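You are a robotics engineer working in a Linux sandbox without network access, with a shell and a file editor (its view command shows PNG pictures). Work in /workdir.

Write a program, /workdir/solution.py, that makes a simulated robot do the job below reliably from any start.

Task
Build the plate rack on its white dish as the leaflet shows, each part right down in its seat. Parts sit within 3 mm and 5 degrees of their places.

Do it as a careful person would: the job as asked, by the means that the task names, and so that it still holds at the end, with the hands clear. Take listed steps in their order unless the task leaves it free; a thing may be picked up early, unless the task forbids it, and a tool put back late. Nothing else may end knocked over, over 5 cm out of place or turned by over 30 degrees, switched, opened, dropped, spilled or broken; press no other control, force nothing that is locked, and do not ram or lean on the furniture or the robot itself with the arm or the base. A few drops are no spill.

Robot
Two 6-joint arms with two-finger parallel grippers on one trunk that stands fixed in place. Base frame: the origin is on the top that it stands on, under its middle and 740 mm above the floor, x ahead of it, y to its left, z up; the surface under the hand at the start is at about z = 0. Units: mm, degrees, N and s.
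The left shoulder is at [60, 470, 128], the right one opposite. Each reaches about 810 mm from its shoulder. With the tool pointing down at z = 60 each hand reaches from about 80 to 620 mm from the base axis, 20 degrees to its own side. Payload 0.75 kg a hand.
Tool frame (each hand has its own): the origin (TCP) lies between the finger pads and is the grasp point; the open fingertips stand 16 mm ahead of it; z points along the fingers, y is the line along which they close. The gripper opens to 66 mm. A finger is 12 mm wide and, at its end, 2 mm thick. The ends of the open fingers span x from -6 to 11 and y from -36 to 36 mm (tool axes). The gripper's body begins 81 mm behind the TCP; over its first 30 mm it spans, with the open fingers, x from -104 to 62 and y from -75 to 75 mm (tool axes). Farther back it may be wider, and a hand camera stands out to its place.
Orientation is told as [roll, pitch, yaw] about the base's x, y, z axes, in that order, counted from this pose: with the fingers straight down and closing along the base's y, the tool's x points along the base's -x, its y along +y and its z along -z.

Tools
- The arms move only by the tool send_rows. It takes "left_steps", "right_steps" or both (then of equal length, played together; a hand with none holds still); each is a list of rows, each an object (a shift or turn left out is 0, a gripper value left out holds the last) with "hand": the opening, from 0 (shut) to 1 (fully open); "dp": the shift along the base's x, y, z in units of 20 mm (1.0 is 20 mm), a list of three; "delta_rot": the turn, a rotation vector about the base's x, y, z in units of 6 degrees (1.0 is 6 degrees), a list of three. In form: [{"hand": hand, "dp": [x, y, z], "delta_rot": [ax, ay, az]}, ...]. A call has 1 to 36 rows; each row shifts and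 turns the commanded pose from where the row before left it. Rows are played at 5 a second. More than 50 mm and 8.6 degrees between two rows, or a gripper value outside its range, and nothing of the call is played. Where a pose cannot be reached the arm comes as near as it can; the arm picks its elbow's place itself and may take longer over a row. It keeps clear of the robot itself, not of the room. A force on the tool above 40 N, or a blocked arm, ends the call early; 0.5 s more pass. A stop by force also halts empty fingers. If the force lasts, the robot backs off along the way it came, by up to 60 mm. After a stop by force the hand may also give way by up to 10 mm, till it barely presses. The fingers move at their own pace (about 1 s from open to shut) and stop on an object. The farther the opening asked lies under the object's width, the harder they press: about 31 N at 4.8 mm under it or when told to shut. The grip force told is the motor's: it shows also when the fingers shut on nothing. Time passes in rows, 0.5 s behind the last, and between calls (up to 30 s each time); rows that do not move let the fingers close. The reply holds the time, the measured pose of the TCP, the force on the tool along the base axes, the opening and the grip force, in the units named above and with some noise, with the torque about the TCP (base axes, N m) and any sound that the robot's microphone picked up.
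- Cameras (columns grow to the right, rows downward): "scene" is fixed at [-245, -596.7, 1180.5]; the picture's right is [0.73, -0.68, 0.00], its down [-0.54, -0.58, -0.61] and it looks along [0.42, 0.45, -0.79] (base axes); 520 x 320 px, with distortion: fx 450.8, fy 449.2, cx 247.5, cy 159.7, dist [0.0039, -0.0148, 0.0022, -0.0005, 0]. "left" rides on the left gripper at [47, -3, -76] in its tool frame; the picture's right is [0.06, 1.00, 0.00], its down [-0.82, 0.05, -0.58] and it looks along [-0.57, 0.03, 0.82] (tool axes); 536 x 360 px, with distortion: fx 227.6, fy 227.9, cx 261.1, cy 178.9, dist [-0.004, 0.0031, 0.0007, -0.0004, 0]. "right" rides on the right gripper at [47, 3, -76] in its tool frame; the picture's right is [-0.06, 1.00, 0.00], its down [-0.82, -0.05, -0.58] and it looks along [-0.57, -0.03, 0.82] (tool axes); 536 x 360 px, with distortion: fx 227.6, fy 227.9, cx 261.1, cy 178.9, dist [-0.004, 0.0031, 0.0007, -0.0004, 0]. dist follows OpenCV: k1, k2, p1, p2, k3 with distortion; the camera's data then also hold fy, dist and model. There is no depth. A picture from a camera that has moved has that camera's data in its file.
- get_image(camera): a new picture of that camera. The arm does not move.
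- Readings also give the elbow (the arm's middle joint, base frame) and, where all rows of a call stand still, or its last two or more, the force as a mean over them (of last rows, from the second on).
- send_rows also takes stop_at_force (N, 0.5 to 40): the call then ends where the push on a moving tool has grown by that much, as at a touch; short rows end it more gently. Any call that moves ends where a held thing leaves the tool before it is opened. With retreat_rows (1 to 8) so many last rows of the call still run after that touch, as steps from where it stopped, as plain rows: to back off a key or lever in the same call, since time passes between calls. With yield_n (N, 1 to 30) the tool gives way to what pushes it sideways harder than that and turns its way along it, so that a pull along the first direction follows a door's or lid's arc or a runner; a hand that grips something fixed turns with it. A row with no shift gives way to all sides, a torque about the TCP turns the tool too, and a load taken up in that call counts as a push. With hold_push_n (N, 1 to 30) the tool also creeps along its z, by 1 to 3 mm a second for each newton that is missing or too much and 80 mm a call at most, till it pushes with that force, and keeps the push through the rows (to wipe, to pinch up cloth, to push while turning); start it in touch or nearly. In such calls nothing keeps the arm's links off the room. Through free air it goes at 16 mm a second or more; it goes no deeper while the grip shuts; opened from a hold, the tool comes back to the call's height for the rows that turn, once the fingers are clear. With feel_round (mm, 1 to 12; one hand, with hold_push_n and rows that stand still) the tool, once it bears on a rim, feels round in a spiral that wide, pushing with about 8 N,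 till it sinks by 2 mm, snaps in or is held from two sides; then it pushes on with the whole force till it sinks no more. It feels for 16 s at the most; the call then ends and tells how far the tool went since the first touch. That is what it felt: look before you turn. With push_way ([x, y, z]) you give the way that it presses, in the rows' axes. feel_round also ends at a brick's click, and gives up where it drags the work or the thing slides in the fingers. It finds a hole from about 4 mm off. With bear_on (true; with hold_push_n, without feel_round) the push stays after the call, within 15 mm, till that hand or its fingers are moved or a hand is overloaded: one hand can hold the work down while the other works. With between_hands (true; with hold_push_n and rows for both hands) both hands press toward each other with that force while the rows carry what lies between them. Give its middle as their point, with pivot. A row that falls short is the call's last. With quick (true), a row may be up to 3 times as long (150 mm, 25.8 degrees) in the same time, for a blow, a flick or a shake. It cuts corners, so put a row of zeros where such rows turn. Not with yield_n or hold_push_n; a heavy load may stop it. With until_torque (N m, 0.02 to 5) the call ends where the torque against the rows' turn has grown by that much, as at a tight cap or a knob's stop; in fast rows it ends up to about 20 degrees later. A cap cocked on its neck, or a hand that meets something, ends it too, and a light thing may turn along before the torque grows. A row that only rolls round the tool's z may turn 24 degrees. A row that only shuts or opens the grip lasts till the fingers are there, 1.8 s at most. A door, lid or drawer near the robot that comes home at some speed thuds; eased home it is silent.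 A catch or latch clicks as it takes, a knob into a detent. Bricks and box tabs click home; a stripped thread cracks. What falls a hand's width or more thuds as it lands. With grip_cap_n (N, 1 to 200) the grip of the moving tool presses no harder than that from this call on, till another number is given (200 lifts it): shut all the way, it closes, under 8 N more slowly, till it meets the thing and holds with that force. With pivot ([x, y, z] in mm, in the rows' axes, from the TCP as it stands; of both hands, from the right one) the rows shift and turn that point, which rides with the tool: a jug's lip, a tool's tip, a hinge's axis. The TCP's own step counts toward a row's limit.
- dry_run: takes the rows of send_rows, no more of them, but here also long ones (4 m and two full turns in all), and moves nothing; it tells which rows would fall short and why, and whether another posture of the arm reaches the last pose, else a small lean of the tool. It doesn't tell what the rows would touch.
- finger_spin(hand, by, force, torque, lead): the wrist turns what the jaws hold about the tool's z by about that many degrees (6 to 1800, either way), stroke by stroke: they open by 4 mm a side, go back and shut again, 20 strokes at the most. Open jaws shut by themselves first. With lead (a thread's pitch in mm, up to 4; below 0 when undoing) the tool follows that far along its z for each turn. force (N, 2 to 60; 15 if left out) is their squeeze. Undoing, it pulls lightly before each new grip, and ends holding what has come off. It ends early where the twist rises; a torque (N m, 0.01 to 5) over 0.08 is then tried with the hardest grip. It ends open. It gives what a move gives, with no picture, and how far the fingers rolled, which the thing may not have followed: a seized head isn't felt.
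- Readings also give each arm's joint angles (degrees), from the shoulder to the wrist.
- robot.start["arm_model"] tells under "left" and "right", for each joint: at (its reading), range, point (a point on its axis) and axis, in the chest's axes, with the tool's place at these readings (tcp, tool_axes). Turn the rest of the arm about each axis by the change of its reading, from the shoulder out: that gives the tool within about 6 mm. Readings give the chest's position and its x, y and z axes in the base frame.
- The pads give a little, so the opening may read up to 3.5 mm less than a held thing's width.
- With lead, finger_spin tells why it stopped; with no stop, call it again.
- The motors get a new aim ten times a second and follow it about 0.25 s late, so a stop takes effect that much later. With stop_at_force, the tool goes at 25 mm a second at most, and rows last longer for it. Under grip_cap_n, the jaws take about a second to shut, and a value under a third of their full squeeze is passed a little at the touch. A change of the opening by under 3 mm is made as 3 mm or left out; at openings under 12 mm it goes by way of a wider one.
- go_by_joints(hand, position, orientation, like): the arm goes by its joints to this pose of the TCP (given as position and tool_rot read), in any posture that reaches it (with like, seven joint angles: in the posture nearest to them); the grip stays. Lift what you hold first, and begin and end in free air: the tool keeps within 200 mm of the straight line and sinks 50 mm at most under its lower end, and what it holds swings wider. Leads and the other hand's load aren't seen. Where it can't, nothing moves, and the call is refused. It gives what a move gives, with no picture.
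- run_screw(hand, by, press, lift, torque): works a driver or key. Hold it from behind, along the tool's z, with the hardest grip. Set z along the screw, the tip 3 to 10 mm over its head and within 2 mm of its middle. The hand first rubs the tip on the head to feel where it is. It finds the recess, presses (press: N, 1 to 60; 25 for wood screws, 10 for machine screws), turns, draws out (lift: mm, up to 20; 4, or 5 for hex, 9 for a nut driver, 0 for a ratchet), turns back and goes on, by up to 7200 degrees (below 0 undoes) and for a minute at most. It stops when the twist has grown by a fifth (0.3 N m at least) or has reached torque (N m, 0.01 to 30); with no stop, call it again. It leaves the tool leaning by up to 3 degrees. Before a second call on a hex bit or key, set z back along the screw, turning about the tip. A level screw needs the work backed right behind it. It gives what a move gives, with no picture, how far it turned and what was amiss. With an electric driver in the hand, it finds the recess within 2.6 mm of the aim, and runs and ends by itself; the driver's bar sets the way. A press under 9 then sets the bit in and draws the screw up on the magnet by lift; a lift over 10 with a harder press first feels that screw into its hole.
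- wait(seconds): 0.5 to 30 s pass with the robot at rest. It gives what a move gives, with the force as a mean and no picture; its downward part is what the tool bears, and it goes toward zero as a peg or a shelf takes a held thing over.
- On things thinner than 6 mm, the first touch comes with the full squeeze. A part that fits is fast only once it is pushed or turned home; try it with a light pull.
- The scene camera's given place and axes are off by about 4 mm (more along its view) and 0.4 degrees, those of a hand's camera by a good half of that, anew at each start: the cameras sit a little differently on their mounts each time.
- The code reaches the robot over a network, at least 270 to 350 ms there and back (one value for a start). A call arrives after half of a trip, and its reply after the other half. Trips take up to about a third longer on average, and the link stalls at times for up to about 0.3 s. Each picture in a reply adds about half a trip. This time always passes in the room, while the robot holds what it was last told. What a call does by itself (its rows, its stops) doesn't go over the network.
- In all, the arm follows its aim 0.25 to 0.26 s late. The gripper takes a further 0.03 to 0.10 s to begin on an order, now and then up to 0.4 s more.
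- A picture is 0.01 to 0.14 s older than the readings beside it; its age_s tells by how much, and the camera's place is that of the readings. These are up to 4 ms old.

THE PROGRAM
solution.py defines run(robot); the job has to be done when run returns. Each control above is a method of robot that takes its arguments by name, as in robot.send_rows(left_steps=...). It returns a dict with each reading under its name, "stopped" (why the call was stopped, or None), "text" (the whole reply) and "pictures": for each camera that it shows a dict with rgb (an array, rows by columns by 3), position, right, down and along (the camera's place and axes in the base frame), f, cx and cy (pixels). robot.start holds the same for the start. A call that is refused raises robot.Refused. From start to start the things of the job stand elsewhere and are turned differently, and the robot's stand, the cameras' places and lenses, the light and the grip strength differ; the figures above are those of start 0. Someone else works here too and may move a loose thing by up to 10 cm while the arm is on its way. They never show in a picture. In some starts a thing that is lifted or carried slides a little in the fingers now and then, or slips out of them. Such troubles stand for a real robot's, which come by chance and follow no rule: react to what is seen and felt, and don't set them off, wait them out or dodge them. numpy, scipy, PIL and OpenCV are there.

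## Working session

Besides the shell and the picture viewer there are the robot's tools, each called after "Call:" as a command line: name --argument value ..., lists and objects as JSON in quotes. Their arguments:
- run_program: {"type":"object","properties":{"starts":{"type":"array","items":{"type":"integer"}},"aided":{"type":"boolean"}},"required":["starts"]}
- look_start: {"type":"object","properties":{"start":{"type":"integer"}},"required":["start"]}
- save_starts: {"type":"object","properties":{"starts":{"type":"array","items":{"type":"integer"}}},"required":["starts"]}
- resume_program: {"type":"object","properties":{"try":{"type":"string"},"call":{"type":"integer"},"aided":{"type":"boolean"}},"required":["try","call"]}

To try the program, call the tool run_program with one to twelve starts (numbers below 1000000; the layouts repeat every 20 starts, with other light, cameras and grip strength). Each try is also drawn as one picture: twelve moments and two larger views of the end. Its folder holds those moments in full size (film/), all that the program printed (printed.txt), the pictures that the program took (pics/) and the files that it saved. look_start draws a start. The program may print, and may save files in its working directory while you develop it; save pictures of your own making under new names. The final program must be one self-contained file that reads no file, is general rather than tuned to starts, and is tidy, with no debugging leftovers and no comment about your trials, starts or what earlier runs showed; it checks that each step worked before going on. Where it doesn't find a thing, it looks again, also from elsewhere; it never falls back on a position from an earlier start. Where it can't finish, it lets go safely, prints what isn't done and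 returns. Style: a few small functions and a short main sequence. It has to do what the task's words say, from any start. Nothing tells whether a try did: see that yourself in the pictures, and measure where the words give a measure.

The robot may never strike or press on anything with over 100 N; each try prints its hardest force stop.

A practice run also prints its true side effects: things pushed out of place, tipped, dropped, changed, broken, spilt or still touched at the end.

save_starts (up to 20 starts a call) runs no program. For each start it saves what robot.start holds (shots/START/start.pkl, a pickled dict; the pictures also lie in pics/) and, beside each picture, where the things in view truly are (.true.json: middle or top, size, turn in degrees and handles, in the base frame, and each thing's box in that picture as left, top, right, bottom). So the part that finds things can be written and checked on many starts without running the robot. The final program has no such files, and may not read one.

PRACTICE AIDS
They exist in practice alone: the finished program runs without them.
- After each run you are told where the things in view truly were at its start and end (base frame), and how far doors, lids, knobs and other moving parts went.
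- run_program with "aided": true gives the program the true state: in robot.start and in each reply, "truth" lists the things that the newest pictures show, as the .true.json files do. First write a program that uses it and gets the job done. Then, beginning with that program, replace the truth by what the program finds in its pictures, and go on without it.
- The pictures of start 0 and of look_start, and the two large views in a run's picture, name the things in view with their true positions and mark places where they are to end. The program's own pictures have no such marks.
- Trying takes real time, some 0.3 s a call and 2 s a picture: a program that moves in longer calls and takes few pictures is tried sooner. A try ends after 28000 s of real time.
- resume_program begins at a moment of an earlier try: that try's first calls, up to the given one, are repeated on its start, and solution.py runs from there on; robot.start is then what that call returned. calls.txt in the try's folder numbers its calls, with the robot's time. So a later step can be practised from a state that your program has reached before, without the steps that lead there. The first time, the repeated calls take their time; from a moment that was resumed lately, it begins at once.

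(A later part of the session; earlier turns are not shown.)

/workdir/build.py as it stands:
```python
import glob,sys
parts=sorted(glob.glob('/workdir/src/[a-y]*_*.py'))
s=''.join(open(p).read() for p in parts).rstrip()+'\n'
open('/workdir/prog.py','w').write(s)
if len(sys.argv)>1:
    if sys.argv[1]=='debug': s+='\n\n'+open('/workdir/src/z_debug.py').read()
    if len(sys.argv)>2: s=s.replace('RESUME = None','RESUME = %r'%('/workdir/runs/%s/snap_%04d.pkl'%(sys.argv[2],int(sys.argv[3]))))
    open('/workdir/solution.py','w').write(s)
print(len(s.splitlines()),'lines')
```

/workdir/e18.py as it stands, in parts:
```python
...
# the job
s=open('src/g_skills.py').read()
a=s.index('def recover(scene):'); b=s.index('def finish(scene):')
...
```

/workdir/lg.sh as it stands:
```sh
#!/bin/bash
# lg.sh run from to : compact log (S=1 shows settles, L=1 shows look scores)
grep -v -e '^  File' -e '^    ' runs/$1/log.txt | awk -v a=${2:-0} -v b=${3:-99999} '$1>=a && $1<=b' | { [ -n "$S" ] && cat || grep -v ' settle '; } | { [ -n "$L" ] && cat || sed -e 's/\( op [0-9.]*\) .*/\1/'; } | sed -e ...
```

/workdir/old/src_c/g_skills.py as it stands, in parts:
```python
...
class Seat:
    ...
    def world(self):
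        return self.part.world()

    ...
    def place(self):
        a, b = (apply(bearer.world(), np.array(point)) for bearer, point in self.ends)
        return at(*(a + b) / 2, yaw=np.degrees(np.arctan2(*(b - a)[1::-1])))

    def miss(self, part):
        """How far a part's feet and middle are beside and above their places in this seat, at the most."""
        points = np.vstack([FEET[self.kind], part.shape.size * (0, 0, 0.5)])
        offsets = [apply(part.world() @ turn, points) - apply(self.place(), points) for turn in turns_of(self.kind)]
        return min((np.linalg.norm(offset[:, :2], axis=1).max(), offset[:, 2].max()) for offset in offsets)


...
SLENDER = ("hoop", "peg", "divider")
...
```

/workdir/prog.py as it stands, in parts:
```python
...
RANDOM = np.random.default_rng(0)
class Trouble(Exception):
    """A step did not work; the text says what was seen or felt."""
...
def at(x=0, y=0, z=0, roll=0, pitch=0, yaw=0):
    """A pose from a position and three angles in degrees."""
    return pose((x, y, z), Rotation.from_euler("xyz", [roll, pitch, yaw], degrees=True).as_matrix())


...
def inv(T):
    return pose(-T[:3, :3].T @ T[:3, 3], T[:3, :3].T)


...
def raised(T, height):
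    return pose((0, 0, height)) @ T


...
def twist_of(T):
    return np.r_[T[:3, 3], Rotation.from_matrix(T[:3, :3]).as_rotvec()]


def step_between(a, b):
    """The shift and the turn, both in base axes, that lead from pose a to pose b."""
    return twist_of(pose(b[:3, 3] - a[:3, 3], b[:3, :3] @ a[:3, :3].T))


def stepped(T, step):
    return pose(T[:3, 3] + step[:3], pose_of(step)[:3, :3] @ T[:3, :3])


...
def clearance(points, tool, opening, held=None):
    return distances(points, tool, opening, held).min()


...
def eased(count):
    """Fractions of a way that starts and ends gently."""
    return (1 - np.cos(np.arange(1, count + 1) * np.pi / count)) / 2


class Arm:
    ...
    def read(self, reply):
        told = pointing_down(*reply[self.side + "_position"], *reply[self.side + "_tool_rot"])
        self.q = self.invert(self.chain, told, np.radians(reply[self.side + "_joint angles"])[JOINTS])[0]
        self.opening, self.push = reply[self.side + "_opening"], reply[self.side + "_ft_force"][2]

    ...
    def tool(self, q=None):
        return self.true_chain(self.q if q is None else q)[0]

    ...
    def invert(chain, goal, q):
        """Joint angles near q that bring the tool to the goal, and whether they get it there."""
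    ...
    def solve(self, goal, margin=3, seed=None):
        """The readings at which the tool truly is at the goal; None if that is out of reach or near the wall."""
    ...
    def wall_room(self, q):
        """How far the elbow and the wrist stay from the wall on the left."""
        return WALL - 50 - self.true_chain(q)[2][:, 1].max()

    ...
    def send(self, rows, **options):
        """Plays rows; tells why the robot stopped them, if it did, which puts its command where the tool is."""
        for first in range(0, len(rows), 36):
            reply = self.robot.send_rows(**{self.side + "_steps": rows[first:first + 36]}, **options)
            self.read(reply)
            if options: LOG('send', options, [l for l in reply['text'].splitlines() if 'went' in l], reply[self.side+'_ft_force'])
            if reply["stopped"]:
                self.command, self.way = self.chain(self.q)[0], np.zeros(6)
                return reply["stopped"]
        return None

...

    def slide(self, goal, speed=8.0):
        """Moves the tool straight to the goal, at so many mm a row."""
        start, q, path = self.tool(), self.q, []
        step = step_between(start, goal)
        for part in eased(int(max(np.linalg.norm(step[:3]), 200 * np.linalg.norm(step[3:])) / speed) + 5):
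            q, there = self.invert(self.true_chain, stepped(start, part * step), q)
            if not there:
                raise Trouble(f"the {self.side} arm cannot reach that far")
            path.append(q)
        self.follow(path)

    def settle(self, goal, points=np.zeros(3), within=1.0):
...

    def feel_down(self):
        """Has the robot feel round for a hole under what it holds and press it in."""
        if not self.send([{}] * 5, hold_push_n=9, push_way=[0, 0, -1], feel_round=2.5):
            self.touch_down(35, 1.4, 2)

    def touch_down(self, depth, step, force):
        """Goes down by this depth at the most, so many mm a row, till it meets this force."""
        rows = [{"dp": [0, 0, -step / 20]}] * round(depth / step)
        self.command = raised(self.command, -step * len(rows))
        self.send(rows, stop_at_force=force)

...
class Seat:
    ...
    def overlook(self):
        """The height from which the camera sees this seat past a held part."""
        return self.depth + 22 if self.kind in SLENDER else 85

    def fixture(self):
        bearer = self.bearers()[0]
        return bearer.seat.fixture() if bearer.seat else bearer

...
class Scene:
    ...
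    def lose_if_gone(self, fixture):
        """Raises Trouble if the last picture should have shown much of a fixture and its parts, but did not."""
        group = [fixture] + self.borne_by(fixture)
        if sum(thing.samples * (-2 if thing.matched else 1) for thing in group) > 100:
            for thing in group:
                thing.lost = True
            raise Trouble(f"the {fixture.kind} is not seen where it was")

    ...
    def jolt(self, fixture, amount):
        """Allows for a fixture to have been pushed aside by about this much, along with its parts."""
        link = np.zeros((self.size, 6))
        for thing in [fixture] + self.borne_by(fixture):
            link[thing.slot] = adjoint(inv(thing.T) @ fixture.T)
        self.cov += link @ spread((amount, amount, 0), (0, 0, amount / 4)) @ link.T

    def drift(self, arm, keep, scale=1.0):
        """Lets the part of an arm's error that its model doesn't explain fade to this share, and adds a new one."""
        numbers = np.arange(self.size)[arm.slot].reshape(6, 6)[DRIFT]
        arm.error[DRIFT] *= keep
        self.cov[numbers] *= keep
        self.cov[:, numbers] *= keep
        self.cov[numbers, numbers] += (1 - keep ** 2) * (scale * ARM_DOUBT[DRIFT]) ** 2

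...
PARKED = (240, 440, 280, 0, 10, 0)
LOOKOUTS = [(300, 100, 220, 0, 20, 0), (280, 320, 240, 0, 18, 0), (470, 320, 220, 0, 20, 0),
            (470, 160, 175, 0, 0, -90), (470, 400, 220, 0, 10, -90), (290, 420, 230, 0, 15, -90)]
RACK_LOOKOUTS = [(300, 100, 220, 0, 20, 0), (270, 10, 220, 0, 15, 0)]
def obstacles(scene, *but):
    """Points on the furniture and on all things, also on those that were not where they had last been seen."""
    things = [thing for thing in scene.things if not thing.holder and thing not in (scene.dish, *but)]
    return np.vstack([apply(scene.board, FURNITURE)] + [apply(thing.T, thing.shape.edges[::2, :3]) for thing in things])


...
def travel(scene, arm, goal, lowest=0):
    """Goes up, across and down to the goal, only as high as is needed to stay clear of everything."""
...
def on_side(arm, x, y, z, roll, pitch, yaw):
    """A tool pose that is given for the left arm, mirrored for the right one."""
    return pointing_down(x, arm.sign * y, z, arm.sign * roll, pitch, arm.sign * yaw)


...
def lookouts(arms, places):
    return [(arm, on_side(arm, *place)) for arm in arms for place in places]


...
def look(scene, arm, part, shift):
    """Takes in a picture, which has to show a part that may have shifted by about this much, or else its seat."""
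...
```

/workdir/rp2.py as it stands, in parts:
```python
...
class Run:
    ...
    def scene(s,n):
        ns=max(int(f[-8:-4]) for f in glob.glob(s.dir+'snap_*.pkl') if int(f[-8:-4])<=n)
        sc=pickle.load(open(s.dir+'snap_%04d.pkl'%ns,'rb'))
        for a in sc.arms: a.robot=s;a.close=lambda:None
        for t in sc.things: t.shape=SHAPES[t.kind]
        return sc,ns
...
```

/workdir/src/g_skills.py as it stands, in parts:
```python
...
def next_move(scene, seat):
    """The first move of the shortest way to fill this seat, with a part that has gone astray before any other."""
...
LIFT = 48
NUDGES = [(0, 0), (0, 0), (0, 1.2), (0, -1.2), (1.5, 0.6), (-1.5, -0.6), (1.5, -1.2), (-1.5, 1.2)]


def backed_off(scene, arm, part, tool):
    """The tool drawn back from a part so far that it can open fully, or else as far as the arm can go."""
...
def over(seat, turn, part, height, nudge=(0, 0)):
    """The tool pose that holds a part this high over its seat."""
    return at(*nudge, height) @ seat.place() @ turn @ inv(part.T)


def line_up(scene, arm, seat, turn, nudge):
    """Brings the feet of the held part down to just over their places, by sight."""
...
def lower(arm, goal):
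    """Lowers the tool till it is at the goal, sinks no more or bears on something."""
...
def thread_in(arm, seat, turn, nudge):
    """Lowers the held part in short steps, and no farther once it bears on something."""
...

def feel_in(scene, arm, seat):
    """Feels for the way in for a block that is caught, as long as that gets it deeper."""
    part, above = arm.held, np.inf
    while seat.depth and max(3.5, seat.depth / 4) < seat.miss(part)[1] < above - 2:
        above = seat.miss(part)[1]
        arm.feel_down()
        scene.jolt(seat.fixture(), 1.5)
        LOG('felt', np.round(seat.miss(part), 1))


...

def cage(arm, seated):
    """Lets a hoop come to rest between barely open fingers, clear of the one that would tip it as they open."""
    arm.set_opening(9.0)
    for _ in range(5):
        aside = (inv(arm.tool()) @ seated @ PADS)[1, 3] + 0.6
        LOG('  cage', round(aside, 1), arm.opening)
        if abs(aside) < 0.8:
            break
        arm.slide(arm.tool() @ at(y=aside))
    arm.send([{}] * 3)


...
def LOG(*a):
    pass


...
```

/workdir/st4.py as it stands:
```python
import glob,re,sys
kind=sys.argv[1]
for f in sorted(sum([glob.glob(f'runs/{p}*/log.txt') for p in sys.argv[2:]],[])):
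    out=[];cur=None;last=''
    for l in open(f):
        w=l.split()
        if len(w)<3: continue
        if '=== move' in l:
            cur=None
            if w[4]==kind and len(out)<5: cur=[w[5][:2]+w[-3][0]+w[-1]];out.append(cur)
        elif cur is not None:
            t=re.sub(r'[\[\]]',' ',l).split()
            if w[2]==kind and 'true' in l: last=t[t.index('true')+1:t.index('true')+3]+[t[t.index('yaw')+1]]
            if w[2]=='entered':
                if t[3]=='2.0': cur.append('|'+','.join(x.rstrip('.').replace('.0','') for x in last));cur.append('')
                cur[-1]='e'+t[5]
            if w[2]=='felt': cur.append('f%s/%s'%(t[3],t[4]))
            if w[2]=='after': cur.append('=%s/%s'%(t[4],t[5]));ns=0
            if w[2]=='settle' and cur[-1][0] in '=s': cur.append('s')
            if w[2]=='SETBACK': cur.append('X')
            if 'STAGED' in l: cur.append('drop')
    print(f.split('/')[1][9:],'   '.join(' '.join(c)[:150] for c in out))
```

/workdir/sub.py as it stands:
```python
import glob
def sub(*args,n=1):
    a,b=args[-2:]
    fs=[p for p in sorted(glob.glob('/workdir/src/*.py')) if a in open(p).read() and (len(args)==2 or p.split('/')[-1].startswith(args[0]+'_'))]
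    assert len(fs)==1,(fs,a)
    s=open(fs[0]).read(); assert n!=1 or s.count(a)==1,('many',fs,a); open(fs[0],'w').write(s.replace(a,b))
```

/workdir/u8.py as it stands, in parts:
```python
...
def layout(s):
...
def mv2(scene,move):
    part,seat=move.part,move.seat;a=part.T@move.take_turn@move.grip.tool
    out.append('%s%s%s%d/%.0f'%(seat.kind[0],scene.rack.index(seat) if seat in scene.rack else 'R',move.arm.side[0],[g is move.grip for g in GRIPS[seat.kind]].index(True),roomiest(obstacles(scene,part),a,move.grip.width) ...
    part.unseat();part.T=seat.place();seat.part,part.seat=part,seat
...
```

```bash
cd /workdir; S=1 W=230 ./lg.sh 027_start108 112 165 | grep -v guess | sed 's/ held \[[^]]*\]//' | cut -c1-200 | head -60
```

```text
113 282 look r [255.8 40.7 106.1 -179.8 21.1 -89.7] op 15.6  rail dish: [-49 39.6 66.3 -0.3 -0.6 90.2] true [257 42 100] yaw -90.0 tilt 0 err [-0.6 -2.6 0.3]
115 284 look r [258.7 41.2 98.9 179.7 20.6 -90.5] op 15.6  rail dish: [-46.5 39.7 59 0.1 -0.1 89.6] true [259 42 93] yaw -91.0 tilt 1 err [-0 -2.4 0 ]
117 287 look r [259.2 41.1 92.7 179.8 20.3 -90 ] op 15.6  rail dish: [-46.2 39.5 52.9 -0 0.2 90 ] true [260 42 87] yaw -90.0 tilt 1 err [-0.7 -2.5 -0.1]
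118 290 sink [-0.2 -0.2 0.2 -0.9 -0.2 -0.3]
119 292 entered 2.0 [1.4 23 ] 0.5
120 294 entered 5.5 [1.5 21.1] 2.2
121 296 entered 9.0 [0.9 16.5] 1.2
122 298 entered 12.5 [2.4 16.7] 8.9
123 298 look r [259.2 43 78.2 180 20.9 -90.1] op 15.6  rail dish: [-46.1 41.1 38.9 -0.2 3 89.7] true [260 44 72] yaw -91.0 tilt 4 err [-0.7 -1.9 0.9]
124 301 up [-0.1 -0.8 0.4] -3.0
125 303 up [0.1 0.7 3.7] -1.5
126 304 sink [0.1 -0.3 -2 -0.1 -0.3 -1.7]
127 307 lower [-0.3 -1.1 -2.2] -0.2
127 307 tapped [-0.3 -1.1 9.4] -0.2
128 309 lower [-0.1 1.2 8.9] 13.2
129 309 look r [258.4 41.4 69.3 -180 21.4 -90.4] op 15.6  rail dish: [-46.8 39 29.8 -0.3 3.7 89.4] true [259 43 63] yaw -91.0 tilt 4 err [-0.4 -2.9 0.8]
130 312 up [1.5 0.2 2.4] -3.9
131 314 sink [-0.4 -0.6 -2 0.4 -0.6 -2.1]
132 316 lower [-0.2 0.5 4.6] 6.4
132 316 tapped [-0.2 0.5 7.1] 6.4
133 316 look r [258.2 40.2 69.4 179.9 22 -90.5] op 15.6  rail dish: [-47 37.7 29.9 -0.2 3.7 89.3] true [259 42 63] yaw -91.0 tilt 4 err [-0.5 -3.1 0.9]
134 319 up [0.4 -0.2 2.4] -1.8
135 321 sink [0.6 1 -0.4 0.1 1 1.2]
136 322 sink [0.5 -0.9 -1.1 0.5 -1 -2 ]
137 324 sink [-0.4 -0.9 -2.8 0.2 -1 -3 ]
138 326 lower [0.1 -0.8 4.5] 9.6
138 326 tapped [0.1 -0.8 7.2] 9.6
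139 326 look r [258.6 41.1 69.6 179.9 22.2 -90.6] op 15.6  rail dish: [-46.4 38.8 30.1 -0.2 3.7 89.1] true [259 43 63] yaw -91.0 tilt 4 err [0 -3 1.1]
140 329 up [-1 0.8 2 ] -1.7
141 331 sink [-0.6 0.2 -2.2 -1 0.2 -2.9]
142 333 sink [-0.2 -0.2 -2.5 -0.9 -0.2 -3.2]
143 335 lower [-0.1 0.4 4.4] 10.5
143 335 tapped [-0.1 0.4 7.3] 10.5
144 335 look r [258.1 41 69.3 179.7 22.9 -90.6] op 15.6  rail dish: [-47 38.6 29.9 -0 3.8 89.3] true [259 43 63] yaw -91.0 tilt 4 err [-0.5 -3.2 0.9]
145 337 up [1 0.2 0.7] -3.1
146 339 up [0.5 0.3 2.7] -2.7
147 341 sink [-0.7 0.8 -0.3 -0.4 0.8 -0.5]
148 343 sink [-0.7 0.1 -0.3 -0.4 0.1 -0.9]
149 345 lower [-0.5 1.4 4.5] 8.9
149 345 tapped [-0.5 1.4 7.2] 8.9
150 345 look r [257.9 40.2 69.6 -180 23.7 -90.5] op 15.6  rail dish: [-47 37.9 30.3 -0.3 3.8 89.2] true [259 42 63] yaw -91.0 tilt 4 err [-0.6 -2.9 1.2]
151 348 up [0.1 -1.3 0.1] -3.5
152 350 up [0.3 -1.1 2.2] -3.4
153 352 sink [0.9 0.8 0.5 0.4 0.9 1.3]
154 353 sink [1.4 0.9 0.4 0.4 1 1.2]
155 355 sink [-0.2 -1.8 -2.8 -0.2 -1.9 -3.6]
156 357 lower [0.1 -1.2 4.4] 13.2
156 357 tapped [0.1 -1.2 7.4] 13.2
157 357 look r [258.1 41.2 69.6 180 23.7 -90.6] op 15.6  rail dish: [-46.7 38.8 30.3 -0.2 3.8 89.3] true [259 43 63] yaw -91.0 tilt 4 err [-0.3 -3 1.3]
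157 357 RESULT tap [np.float64(21.9), np.float64(14.0), np.float64(14.2), np.float64(14.4), np.float64(14.3), np.float64(14.6), np.float64(14.7)]
159 361 look r [256.3 42.5 98.1 179.9 24.6 -90.6] op 15.6  rail dish: [-48.7 40.2 59 -0.2 2.8 89.4] true [257 44 94] yaw -91.0 tilt 4 err [-0.3 -2.9 -1 ]
161 364 look r [258 38 96.5 179.9 27.5 -90.2] op 15.6  rail dish: [-47.1 36.9 57.3 -0.1 -0.1 89.8] true [259 40 92] yaw -90.0 tilt 1 err [-0.7 -3.1 -0.7]
163 366 look r [258.3 37 92.3 179.7 27.7 -90.2] op 15.6  rail dish: [-46.9 35.8 53.2 0 -0.3 89.9] true [259 39 88] yaw -90.0 tilt 1 err [-0.4 -3.3 -0.8]
164 369 sink [0.3 0.9 1 0.6 0.9 1.1]
165 371 sink [-0.4 -0.7 -1 0.3 -0.7 -1.6]
```

```bash
cd /workdir && S=1 W=230 ./lg.sh 027_start111 205 260 | grep -v guess | sed 's/ held \[[^]]*\]//' | cut -c1-200 | head -60; python - <<'EOF'
import glob,re
import numpy as np
rows=[]
for f in sorted(glob.glob('runs/027*/log.txt')):
    arm=None;sink=None;tr=None;out=[]
    for l in open(f):
        if '=== move rail' in l: arm=l.split()[6][0]
        t=re.sub(r'[\[\]]',' ',l).split()
        if len(t)>3 and t[2]=='rail' and 'true' in t and 'dish:' in t: last=(t[t.index('dish:')+1:t.index('dish:')+3],t[t.index('err')+1:t.index('err')+3])
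        if 'entered 2.0' in l: tr=last
        if 'RESULT' in l: out.append('%s y%s e(%s,%s) %s'%(arm,tr[0][1],*tr[1],'IN' if ',' not in l else 'x'))
    print(f[14:17],' | '.join(out))
EOF
```

```text
205 496 entered 16.0 [2.7 10.8] 7.1
206 496 look r [353.2 43.8 73.2 180 30.2 -90 ] op 15.5  rail dish: [45.8 41.9 33 -0.1 -0.3 90 ] true [352 46 66] yaw -90.0 tilt 0 err [-0.8 -4.2 1 ]
207 499 up [-0.1 -0.2 1.9] -2.6
208 507 swayed [-0.5 -1 6.8] -2.0
209 510 lower [-0.3 -0.9 1.9] 6.6
210 510 look r [353.7 40.4 63.3 -179.8 30.6 -89.9] op 15.5  rail dish: [46.3 38.5 23 -0.2 -0.3 90 ] true [352 42 56] yaw -90.0 tilt 0 err [-0.2 -3.6 1 ]
210 510 RESULT sway [np.float64(11.3), np.float64(1.4)]
212 514 look r [353.1 40.9 105.4 180 30.4 -90.2] op 15.5  rail dish: [45.8 38.8 65.2 -0 -0.1 89.7] true [352 43 98] yaw -90.0 tilt 0 err [-0.7 -4.3 1.2]
214 517 look r [355.7 37.8 101.4 -179.9 30.5 -90.1] op 15.5  rail dish: [48.4 35.8 61.2 -0.1 -0.2 89.8] true [355 40 94] yaw -90.0 tilt 0 err [-1.1 -4.3 1.2]
216 520 look r [354.4 39 94.9 -179.9 30.5 -90 ] op 15.5  rail dish: [47.1 37.1 54.7 -0.1 -0.2 89.9] true [354 41 88] yaw -90.0 tilt 0 err [-1.4 -4 0.7]
217 522 sink [0.2 -1 -1 1.1 -1 -1.2]
218 524 sink [0 -0.4 -1.4 -1 -0.4 -2.7]
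219 526 sink [-0 0.8 -3 -0.8 0.8 -2.6]
220 528 entered 2.0 [1.8 23.3] 0.6
221 530 entered 5.5 [2.5 17.4] 0.6
222 532 entered 9.0 [2.9 15.2] 0.0
223 534 entered 12.5 [2.1 14 ] 1.8
224 537 entered 16.0 [1.6 12.3] 3.8
225 539 entered 19.5 [0.6 8.9] 9.2
226 539 look r [354.1 41.2 70 -179.8 31 -89.5] op 15.5  rail dish: [46.8 38.8 30 -0.3 3.6 90.5] true [353 44 63] yaw -90.0 tilt 4 err [-0.7 -4.1 1 ]
227 542 up [-0.5 -1.2 0.6] -2.0
228 544 up [-0.5 -0.8 0.2] -1.3
229 546 up [-0.3 -1.2 2 ] -2.7
230 554 swayed [1.9 -0.9 7.6] 2.6
231 556 lower [2.1 0.1 8.8] 13.9
232 556 look r [355.6 42 69.8 -179.3 31.8 -89.2] op 15.5  rail dish: [48.6 39.8 30.1 -0.7 3.6 91.2] true [354 45 63] yaw -89.0 tilt 4 err [-0.2 -4.1 1 ]
233 559 up [-0.6 -0.5 0.1] -2.6
234 561 up [-0.4 -0.2 2.3] -2.6
235 569 swayed [1.9 0.7 7.4] 5.4
236 569 look r [355.2 42.1 69.6 -178.7 32.5 -89 ] op 15.5  rail dish: [48.4 40.3 29.8 -1.2 3.5 91.2] true [354 45 63] yaw -89.0 tilt 4 err [-0.5 -3.6 0.8]
237 572 up [-0.7 -0.5 0.5] -3.2
238 574 up [-0.1 -0.2 1 ] -2.3
239 582 swayed [1.5 1.1 7.3] 5.6
240 582 look r [354.6 42.1 69.5 -178.6 33.1 -89.2] op 15.5  rail dish: [47.8 40.3 29.6 -1.4 3.6 90.9] true [354 45 63] yaw -89.0 tilt 4 err [-1.1 -3.6 0.6]
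241 585 up [-0.3 -0.1 0.2] -1.4
242 587 up [0.3 -0.2 -0.2] 1.7
243 589 up [-0.5 -0.2 1.6] -3.5
244 597 swayed [0.9 -0.1 7.2] 2.9
245 599 lower [1.4 1.4 8.4] 13.1
246 599 look r [354.4 42.7 69.2 -178.3 34.2 -89.1] op 15.5  rail dish: [47.5 41.1 29.4 -1.6 3.6 90.5] true [353 46 63] yaw -90.0 tilt 4 err [-0.5 -3.8 0.4]
247 602 up [-0.3 -0.8 0.1] -2.2
248 604 up [-0.2 -0.2 0.9] -3.0
249 612 swayed [1.2 -0.1 7 ] 5.1
250 612 look r [354 40.8 69.7 -178.2 35 -89.1] op 15.5  rail dish: [47.1 39.4 30 -1.6 3.6 90.4] true [353 44 63] yaw -90.0 tilt 4 err [-0.9 -3.5 0.9]
251 615 up [-0.7 0.2 -0.1] -2.2
252 617 up [-0.3 -0.1 -0.3] 0.1
253 619 up [-0.6 -0.6 0.9] -3.8
254 627 swayed [-0 -0.2 2.2] -1.7
255 629 lower [0.3 0.3 1.3] 7.4
256 629 look r [353.5 40.6 62.6 -178.5 35.4 -89.5] op 15.5  rail dish: [46.4 40.2 22.7 -1.4 -0.3 90 ] true [353 44 56] yaw -90.0 tilt 1 err [-1.5 -3.9 0.7]
256 629 RESULT sway [np.float64(14.1), np.float64(14.0), np.float64(13.7), np.float64(13.6), np.float64(13.4), np.float64(14.0), np.float64(1.0)]
256 629 > let_go
260 638 look r [350.8 -2.6 119 -178.8 35.2 -89.5] op 65.7  rail [353 39.8 38.1 -0 -0.1 89.8] dish: [45.9 39.1 22.5 -0.1 -0.1 89.7] true [353 44 56] yaw -90.0 tilt 0 err [-1.6 -5 0.5]
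260 638 check rail 1.0 0.4 1 lean 0.1
260 638 > inspect
260 638 travel room 30 height 200 2Traceback (most recent call last):
  File "<stdin>", line 10, in <module>
NameError: name 'last' is not defined. Did you mean: 'list'?
```

```bash
cd /workdir && python - <<'EOF'
import glob,re
import numpy as np
rows=[]
for f in sorted(glob.glob('runs/027*/log.txt')):
    arm=None;sink=None;tr=None;out=[];last=None;n=0
    for l in open(f):
        if '=== move rail' in l: arm=l.split()[6][0]
        t=re.sub(r'[\[\]]',' ',l).split()
        if len(t)>3 and t[2]=='rail' and 'dish:' in t: last=t[t.index('dish:')+1:t.index('dish:')+3]
        if len(t)>3 and t[2]=='sink': sink=t[4]
        if 'entered 2.0' in l: tr=(last,sink)
        if 'RESULT' in l: out.append('%s y%s s%s %s'%(arm,tr[0][1],tr[1],'IN' if ',' not in l else 'x'))
    print(f[14:17],' | '.join(out))
EOF
export OMP_NUM_THREADS=1; python st4.py bar 023 026 027 | cut -c1-170; python st4.py cup 022 023 026 | cut -c1-150
```

```text
101 r y35.9 s0. IN | r y40.3 s-2. x | r y37.4 s0.9 IN | r y38.8 s0.8 x | r y38.8 s-1.7 IN | r y39.7 s-0.7 x
102 r y35.6 s-0.3 IN | r y39.7 s0.7 x | r y36.6 s-0.1 IN | r y39.2 s-0.6 x | r y35.4 s-0.6 IN | r y39.3 s-0.5 x
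103 r y40.3 s-1.8 x | r y35.1 s0.6 IN | r y39.3 s-0.8 x | r y36. s-0.5 IN | r y39.7 s0.4 x | r y35.1 s-0.2 IN
105 r y36.3 s0.4 IN | r y40.1 s-0.2 x | r y36.8 s0.5 IN | r y39.9 s0. x | r y37.1 s-0.1 IN | r y40.3 s0.6 x
106 r y35.1 s0.6 x | r y38.3 s0.3 x | r y35.5 s-0.7 IN | r y37.6 s-0.3 x | r y34.7 s0.3 IN | r y38.3 s-0.9 IN
108 r y37.4 s-1.4 IN | r y39.5 s-0.2 x | r y35.8 s-0.7 x
109 r y36. s-0.2 IN | r y40.6 s-1.3 x | r y36.5 s0.6 IN | r y39.3 s0.5 x | r y36. s-0. IN | r y40.4 s-0.1 x
111 r y39.9 s-0.2 x | r y36.7 s-0.1 IN | r y39.3 s0.6 x | r y37.3 s-0.8 IN | r y40. s0.1 x | r y37.1 s0.8 x
113 r y35.8 s0.5 IN | r y40.3 s0.9 x | r y37. s0.6 IN | r y39.2 s0.1 x | r y37. s-1.2 IN | r y39.6 s-1.9 IN
116 r y38.9 s0.5 x | r y36.7 s0.1 IN | r y40.5 s-0.1 x | r y36.8 s-0.5 IN | r y41.3 s0. x | r y37.8 s-0.5 IN
117 r y40. s0.3 x | r y37.3 s0.2 IN | r y39.5 s-2.5 x | r y35.7 s0.5 IN | r y39.6 s-0.8 x | r y38.2 s-0.9 IN
118 r y39.5 s-0.4 x | r y36.9 s0.5 IN | r y39.3 s-0.3 x | r y36.8 s-0. IN | r y39.1 s-0.6 x | r y35.9 s-0.6 IN
46 0l1 |304,-62,0 e5.3 =1.4/0.6 s   1l0 |305,139,0 e2.5 =0.7/0.1 s
49 0l1 |306,-59,0 e2.7 =0.5/0.2 s   1l0 |304,140,0 e3. =0.9/-0.5 s
56 0l1 X =2.1/1.1   0l2 |304,-60,0 e2.9 =1.4/0.7 s   1l0 |303,139,-180 e3.4 =1.6/0.1 s
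57 0l1 |305,-62,180 e3.4 =0.8/0.2 s   1l3 |306,139,0 e7.5 f0.9/0.3 =1.2/1.4 s
60 0l1 |304,-61,180 e4.7 =1.4/-0.1 s   1l0 |304,140,0 e2.4 =0.5/5.6 |303,139,0 e4.1 =2./0.2 s
62 0l1 |305,-60,0 e7.5 f1.6/2.3 =2.7/8.8 |305,-62,0 e2.8 =1.8/-0.1 s   1l0 |306,140,0 e3.9 =0.7/-0.6 s
67 0l9 |304,-60,-180 e2.4 =1.7/-1.1 s   1l0 |305,141,0 e2.4 =0.4/-0.1 s
70 0l1 |306,-61,0 e0.5 =0.9/-0.1 s   1l3 |307,141,-180 e7.5 f1./-0.4 =1.3/3. s
72 0l1 |304,-60,-180 e5.2 =1.2/-0.2 s   1l0 |304,140,0 e4. =1.2/-0.6 s
73 0l1 |306,-61,0 e3.3 =1.1/0.2 s   1l3 |306,140,180 e3. =1./-0.4 s
74 0l1 |304,-61,0 e3.5 =1.6/-0.4 s
79 0l1 |304,-60,0 e2.3 f2.9/-0.1 =1.5/6.6 |304,-60,0 e0.7 =0.4/0.3 s   1l0 |305,141,0 e3.2 =1.1/-0.6 s
101 0l1 |304,-60,0 e5.2 =0.9/8.4 |304,-60,0 e5.7 X =1.4/0.5   0l1 |304,-60,0 e7.6 f0.9/5.6 f4.4/4.4 =4.1/7.6 |304,-60,0 e3.9 =0.8/-0.4 s   1l3 |305,139,0 e1.7 =0.7/-0.2 s
102 0l1 |304,-60,0 e7.4 =1./-0.2 s   1l0 X =1./-0.9   1l0 |304,139,0 e3.6 =0.6/-0.7 s
103 0l1 drop X   0l1 |305,-60,0 e4.1 =0.7/0. s   1l0 |303,139,0 e4. =1.1/-0.3 s
105 0l1 |305,-60,0 e3.1 =2./-0.5 s   1l0 |304,140,0 e4. =1./-0.4 s
106 0l1 |304,-59,0 e7.7 f0.9/-0.3 =0.9/-0.1 s   1l0 |305,141,0 e2.3 =0.1/-0.3 s
108 0l1 |304,-63,180 e4.8 =1.2/0.8 s   1l0 |305,139,0 e4.4 =0.9/-0.8 s
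109 0l1 drop X   0l1 |305,-60,-180 e2.7 =0.8/0.2 s   1l0 drop X   1l0 |305,141,0 e4.3 =0.8/-0.3 s
111 0l1 |303,-61,180 e3.7 f6.4/0.9 =5.9/-1. s s s s s s s X   0r0 X   [3r16 =1.6/6. =2.7/5.9 =3.5/5.5 =1.3/4.5 s   0l1 X =2./0.2   0l4 X =2.1/-0.3
113 0l1 |304,-61,0 e5.1 =1./7.4 |305,-60,0 e4.7 =1.8/-0.2 s   1l3 |304,139,180 e3.1 =0.5/0.3 s
116 0l1 |304,-60,0 e2.5 =1.4/0.1 s   1l0 drop X   [4l24 =2.3/0.2 s   [l16 X   [l16 X
117 0l1 |305,-61,-180 e2.1 =1.2/-0.5 s   1l3 |305,140,-1 e1.1 =0.9/0.1 s
118 0l1 |304,-60,0 e3.5 =0.9/0. s   1l0 |304,141,-180 e3.1 =1./-0.7 s
101 0l1 |302,-61,0 e2.8 =1.9/4.7   1l3 |306,140,0 e1.4 =0.7/-0.2
102 0l1 |304,-60,0 e3.7 =0.8/-0.2   1l0 |305,140,0 e2.7 =1.2/-1.1
103 0l1 |305,-60,0 e3. =1.1/0.5   1l0 |304,140,0 e2.4 =1.4/5.1 |304,139,0 e4.1 =0.8/0.2
105 0l1 |304,-60,0 e4.5 =0.9/0.5   1l0 |305,140,0 e4.2 =1.2/-0.7
106 0l1 |304,-58,0 e1.4 =1.4/-0.1   1l0 |305,140,0 e3.4 =0.5/-0.2
108 0l1 |305,-62,-180 e1.3 =0.7/-0.4   1l0 |303,140,0 e4.5 =1.1/-0.2
109 0l1 |304,-58,0 e1.5 =0.9/0.2   1l0 |305,141,0 e4.1 =0.7/6.5 |304,141,0 e3.5 =1.5/-0.5
111 0l1 |304,-59,-180 e9.1 f2.2/4.8 f2.7/5.6 =2.3/0.1   1l0 |303,140,0 e3.4 =1.5/-1.2
113 0l1 |305,-61,0 e3.2 =1.3/0.2   1l3 |305,140,180 e2.7 =0.8/0.3
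116 0l1 |304,-60,0 e3.7 =1.5/0.2   1l0 |306,140,180 e2.2 =0.5/0.2
117 0l1 |304,-60,180 e4.9 =1.2/-0.4   1l3 |305,140,0 e2. =0.8/0.2
118 0l1 |305,-60,0 e3.6 =0.8/-0.   1l0 |305,141,-180 e3.1 =0.6/-0.1
40 14r0 f1.7/0.8 =1.3/0.3 s
41 14r0 =1.3/5.5 f2.6/-0.2 =2.1/0.6 s
42 14r0 =0.4/0.4 s
43 14r0 =0.7/0.6 s
44 14r0 =2.3/-0.3 s
45 14r0 =0.4/0.6 s
47 14r0 f2./0.3 =1.5/0.2 s
48 14r0 =0.8/0.2 s
50 14r0 f4.1/1.1 =3./1.5 s s
53 
54 14r0 f2.2/0.9 =1.6/0.7 s
55 14r0 =0.7/0.5 s
46 14r0 |306,-132,-89 e1.8 =0.7/-0.4 s
49 14r0 |301,-133,90 e3.6 =1.3/0.4 s
56 14r0 |306,-132,90 e1.7 =0.5/0.5 s
57 14r0 |306,-132,-90 e6.7 f1.3/0.5 =1./2.2 s
60 14r0 drop X   14r0 |306,-133,-90 e2. =0.5/0.1 s
62 14r0 |306,-133,-90 e0.8 =0.9/0.5 s
67 14r0 drop X   14r0 |307,-129,-90 e2.3 =0.6/-0.4 s
70 14r0 |306,-132,90 e6.1 f1.3/0.6 =1./2.3 s
72 14r0 |307,-132,90 e2.5 =0.4/0.2 s
73 14r0 drop X   14r0
74 14r0 |306,-133,-90 e2.3 =0.6/0.9 s
79 14r0 |306,-130,-91 e5.6 f2.5/1.5 =1.7/4.2 s s
101 14r0 |306,-132,-90 e15.3 f1.5/14.1 =1.9/16.3 |306,-132,-90 e14.9 f4.2/14.5 =4.4/14.7 |306,-131,-90 e15.9 f3.7/15.5 =3./15. |306,-132,-90 e15.1 f5.
102 14r0 X   14r0 X   14r2 X   14r0 X   14r2 X
103 14r0 |306,-134,90 e3.5 =0.3/0.5 s
105 14r0 X   14r0 drop X   14r0 |306,-134,90 e1.7 =0.9/0.3 s
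106 14r0 X   14r0 |305,-132,-90 e2.8 =0.9/0.5 s
108 
109 14r0 |305,-132,90 e3.4 =0.8/0.1 s
111 14r0 X   14r0 |306,-130,90 e1.9 =0.7/0.5 s
113 14r0 drop X   14r0 |306,-132,-90 e2. =0.5/0.5 s
116 14r0 |306,-133,90 e2.4 =0.7/0.5 s
117 14r0 |305,-133,-90 e1.9 =0.2/0.3 s
118 14r0 |306,-133,90 e2.8 =0.2/-0.3 s
```

```bash
cd /workdir && nproc; cat /sys/fs/cgroup/cpu.max 2>/dev/null; free -g | head -2; for r in 022_start41 023_start46 027_start101; do tail -1 runs/$r/printed.txt; ls -l --time-style=full-iso runs/$r/snap* | awk '{print $7,$9}' | sed -n '1p;2p;$p'; ls -l --time-style=full-iso runs/$r/film.png | awk '{print $7}'; done; head -5 runs/027_start101/calls.txt | cut -c1-200; ls runs/027_start101 | grep -v -e ov_ -e snap; for f in runs/02[23]*/printed.txt; do echo -n "$(grep -c Setback $f)/$(tail -1 $f | awk '{print $2}') "; done
```

```text
2
               total        used        free      shared  buff/cache   available
Mem:               3           0           3           0           0           3
calls 650 clock 1459.4 cpu 239
23:17:46.478062698 runs/022_start41/snap_0026.pkl
23:19:42.370951461 runs/022_start41/snap_0057.pkl
23:46:56.450926865 runs/022_start41/snap_0615.pkl
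00:00:00.000000000
calls 672 clock 1535.1 cpu 267
00:27:33.629939817 runs/023_start46/snap_0026.pkl
00:30:52.536097927 runs/023_start46/snap_0057.pkl
01:11:34.807903223 runs/023_start46/snap_0664.pkl
00:00:00.000000000
calls 245 clock 551.8 cpu 118
07:08:50.330376464 runs/027_start101/snap_0026.pkl
07:11:21.308059217 runs/027_start101/snap_0057.pkl
07:17:30.581811514 runs/027_start101/snap_0161.pkl
00:00:00.000000000
1 4.6 s send_rows
2 7.1 s send_rows
3 7.5 s get_image
4 11.4 s send_rows
5 11.7 s get_image
calls.txt
ds.pkl
film
film.png
log.txt
pics
printed.txt
rec.pkl
solution.py
1/662 2/650 0/579 0/612 0/614 0/694 1/719 1/586 0/599 3/563 4/659 1/655 12/672 12/786 17/1196 12/659 6/769 14/961 14/694 1/660 12/738 4/680 11/204 13/730 
```

```bash
cd /workdir && export OMP_NUM_THREADS=1 && cat > e19.py <<'EOF'
from sub import sub
sub('d','''    def slide(self, goal, speed=8.0):
        """Moves the tool straight to the goal, at so many mm a row."""
        start, q, path = self.tool(), self.q, []
        step = step_between(start, goal)
        for part in eased(int(max(np.linalg.norm(step[:3]), 200 * np.linalg.norm(step[3:])) / speed) + 5):
            q, there = self.invert(self.true_chain, stepped(start, part * step), q)
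            if not there:
                raise Trouble(f"the {self.side} arm cannot reach that far")
            path.append(q)
        self.follow(path)
''','''    def trace(self, goals):
        """Moves the tool through these poses, one a row."""
        q, path = self.q, []
        for goal in goals:
            q, there = self.invert(self.true_chain, goal, q)
            if not there:
                raise Trouble(f"the {self.side} arm cannot reach that far")
            path.append(q)
        self.follow(path)

    def slide(self, goal, speed=8.0):
        """Moves the tool straight to the goal, at so many mm a row."""
        start = self.tool()
        step = step_between(start, goal)
        rows = int(max(np.linalg.norm(step[:3]), 200 * np.linalg.norm(step[3:])) / speed) + 5
        self.trace(stepped(start, share * step) for share in eased(rows))
''')
sub('d','''    def feel_down(self):
        """Has the robot feel round for a hole under what it holds and press it in."""
        if not self.send([{}] * 5, hold_push_n=9, push_way=[0, 0, -1], feel_round=2.5):
            self.touch_down(35, 1.4, 2)

''','')
sub('d','''            if options: LOG('send', options, [l for l in reply['text'].splitlines() if 'went' in l], reply[self.side+'_ft_force'])
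''','')
s=open('src/g_skills.py').read()
a=s.index('def feel_in('); b=s.index('def cage(')
s=s[:a]+'''def sway_in(scene, arm, seat, turn, nudge):
    """Takes the load off a block that is caught, then sways it gently as it sinks, till it drops into its seat."""
    part, caught = arm.held, arm.tool()
    _, _, height, _, pitch, _ = twist_of(inv(seat.place() @ turn) @ part.world())
    for _ in range(4):
        if arm.tool()[2, 3] < caught[2, 3] + 0.7:
            arm.slide(raised(caught, 2.5))
    heights = height + np.linspace(arm.tool()[2, 3] - caught[2, 3], -3.5, len(SWAY))
    arm.trace(over(seat, turn @ at(pitch=np.degrees(pitch), yaw=yaw), part, z, nudge + (x, y))
              for z, (x, y, yaw) in zip(heights, SWAY * RANDOM.choice((-1, 1), 3)))
    LOG('swayed', np.round(seat.miss(part), 1), arm.push)
    if arm.push < 4:
        lower(arm, over(seat, turn @ at(pitch=np.degrees(pitch)), part, -1.5, nudge))
    scene.jolt(seat.fixture(), 1)


def is_in(scene, arm, seat):
    look(scene, arm, arm.held, 1)
    LOG('after lower', np.round(seat.miss(arm.held), 1))
    return seat.miss(arm.held)[1] < max(5, seat.depth / 4)


def insert(scene, arm, seat, turn):
    """Brings the held part over a seat, lines it up by sight and lowers it in."""
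    part, slender = arm.held, arm.held.kind in SLENDER
    travel(scene, arm, over(seat, turn, part, seat.overlook()))
    look(scene, arm, part, 1)
    if seat in scene.rack:
        scene.lose_if_gone(scene.dish)
    if clearance(obstacles(scene), over(seat, turn, part, 0), arm.opening) < 0.5:
        raise Trouble(f"the {part.kind} is held so that the hand has no room at its seat")
    for nudge in np.add(NUDGES if slender else NUDGES[1:4], (0, RAIL_LEAD * arm.sign * (part.kind == "rail"))):
        line_up(scene, arm, seat, turn, nudge)
        thread_in(arm, seat, turn, nudge)
        for _ in range(4 if seat.depth and not slender else 0):
            if is_in(scene, arm, seat):
                return
            sway_in(scene, arm, seat, turn, nudge)
        if is_in(scene, arm, seat):
            return
        arm.slide(raised(arm.tool(), max(5, seat.depth + 22 - seat.miss(part)[1])))
        scene.drift(arm, 0, 2.5)
        look(scene, arm, part, 1.5)
    raise Trouble(f"the {part.kind} does not go into its seat")


'''+s[b:]
s=s.replace('''(1.5, -1.2), (-1.5, 1.2)]
''','''(1.5, -1.2), (-1.5, 1.2)]
SWAY = (1.2, 2.0, 0.8) * np.sin(2 * np.pi * np.arange(1, 37)[:, None] / (18, 12, 14.4))  # x, y, yaw in degrees
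RAIL_LEAD = 1.6  # a held rail ends up this much farther from the arm's shoulder than it is aimed
''')
open('src/g_skills.py','w').write(s)
EOF
python e19.py && python build.py debug && cat > t31.py <<'EOF'
# dry check of the new code paths with a fake arm
from u8 import *
sc=layout(3)
for seat in sc.rack[:2]:
    while not seat.part: mv2(sc,next_move(sc,seat))
seat=sc.rack[2];m=next_move(sc,seat);arm=m.arm;part=m.part
part.T=inv(m.grip.tool);part.holder=arm;arm.held=part;arm.push=0
arm.q=arm.solve(over(seat,m.set_turn@at(pitch=3.7),part,7))
def follow(path):
    print(len(path),[ (inv(seat.place())@arm.tool(q)@part.T)[:3,3].round(1).tolist() for q in path[::max(1,len(path)//5)]]);arm.q=path[-1]
arm.follow=follow
sway_in(sc,arm,seat,m.set_turn,np.array([0,1.6]))
print(seat.miss(part))
import time
arm.held=None;part.holder=None;part.T=seat.place()
arm.q=arm.solve(on_side(arm,275,500,420,0,0,0),margin=0) if 0 else arm.solve(on_side(arm,*PARKED))
for a in sc.arms:
  print(a.side,[ (a.solve(g,margin=0) is not None, round(clearance(obstacles(sc),g,66))) for _,g in lookouts([a],LOOKOUTS+RACK_LOOKOUTS+[PARKED])], [round(a.wall_room(a.solve(g,margin=0))) for _,g in lookouts([a],LOOKOUTS+[PARKED]) if a.solve(g,margin=0) is not None])
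EOF
python t31.py
```

```text
1929 lines
5 [[-0.0, -0.0, 7.2], [0.0, 0.0, 7.9], [0.0, 0.0, 8.6], [0.0, 0.0, 9.3], [-0.0, -0.0, 9.5]]
36 [[0.6, 0.4, 9.5], [3.3, 0.4, 8.3], [-0.4, -1.0, 7.1], [3.3, 1.2, 5.9], [0.6, -0.8, 4.7], [1.6, 0.0, 3.5]]
6 [[1.6, 0.0, 3.2], [1.6, -0.0, 2.2], [1.6, -0.0, 1.0], [1.6, -0.0, -0.2], [1.6, -0.0, -1.2], [1.6, 0.0, -1.5]]
(np.float64(1.812656228191838), np.float64(4.949829315960002))
left [(True, 30), (True, 30), (True, 30), (True, 30), (True, 30), (True, 30), (True, 30), (True, 30), (True, 30)] [57, 57, 57, 57, 57, 37, 49]
right [(True, 30), (True, 30), (True, 30), (True, 30), (True, 30), (True, 30), (True, 30), (False, 30), (True, 30)] [625, 845, 845, 685, 890, 893, 965]
```

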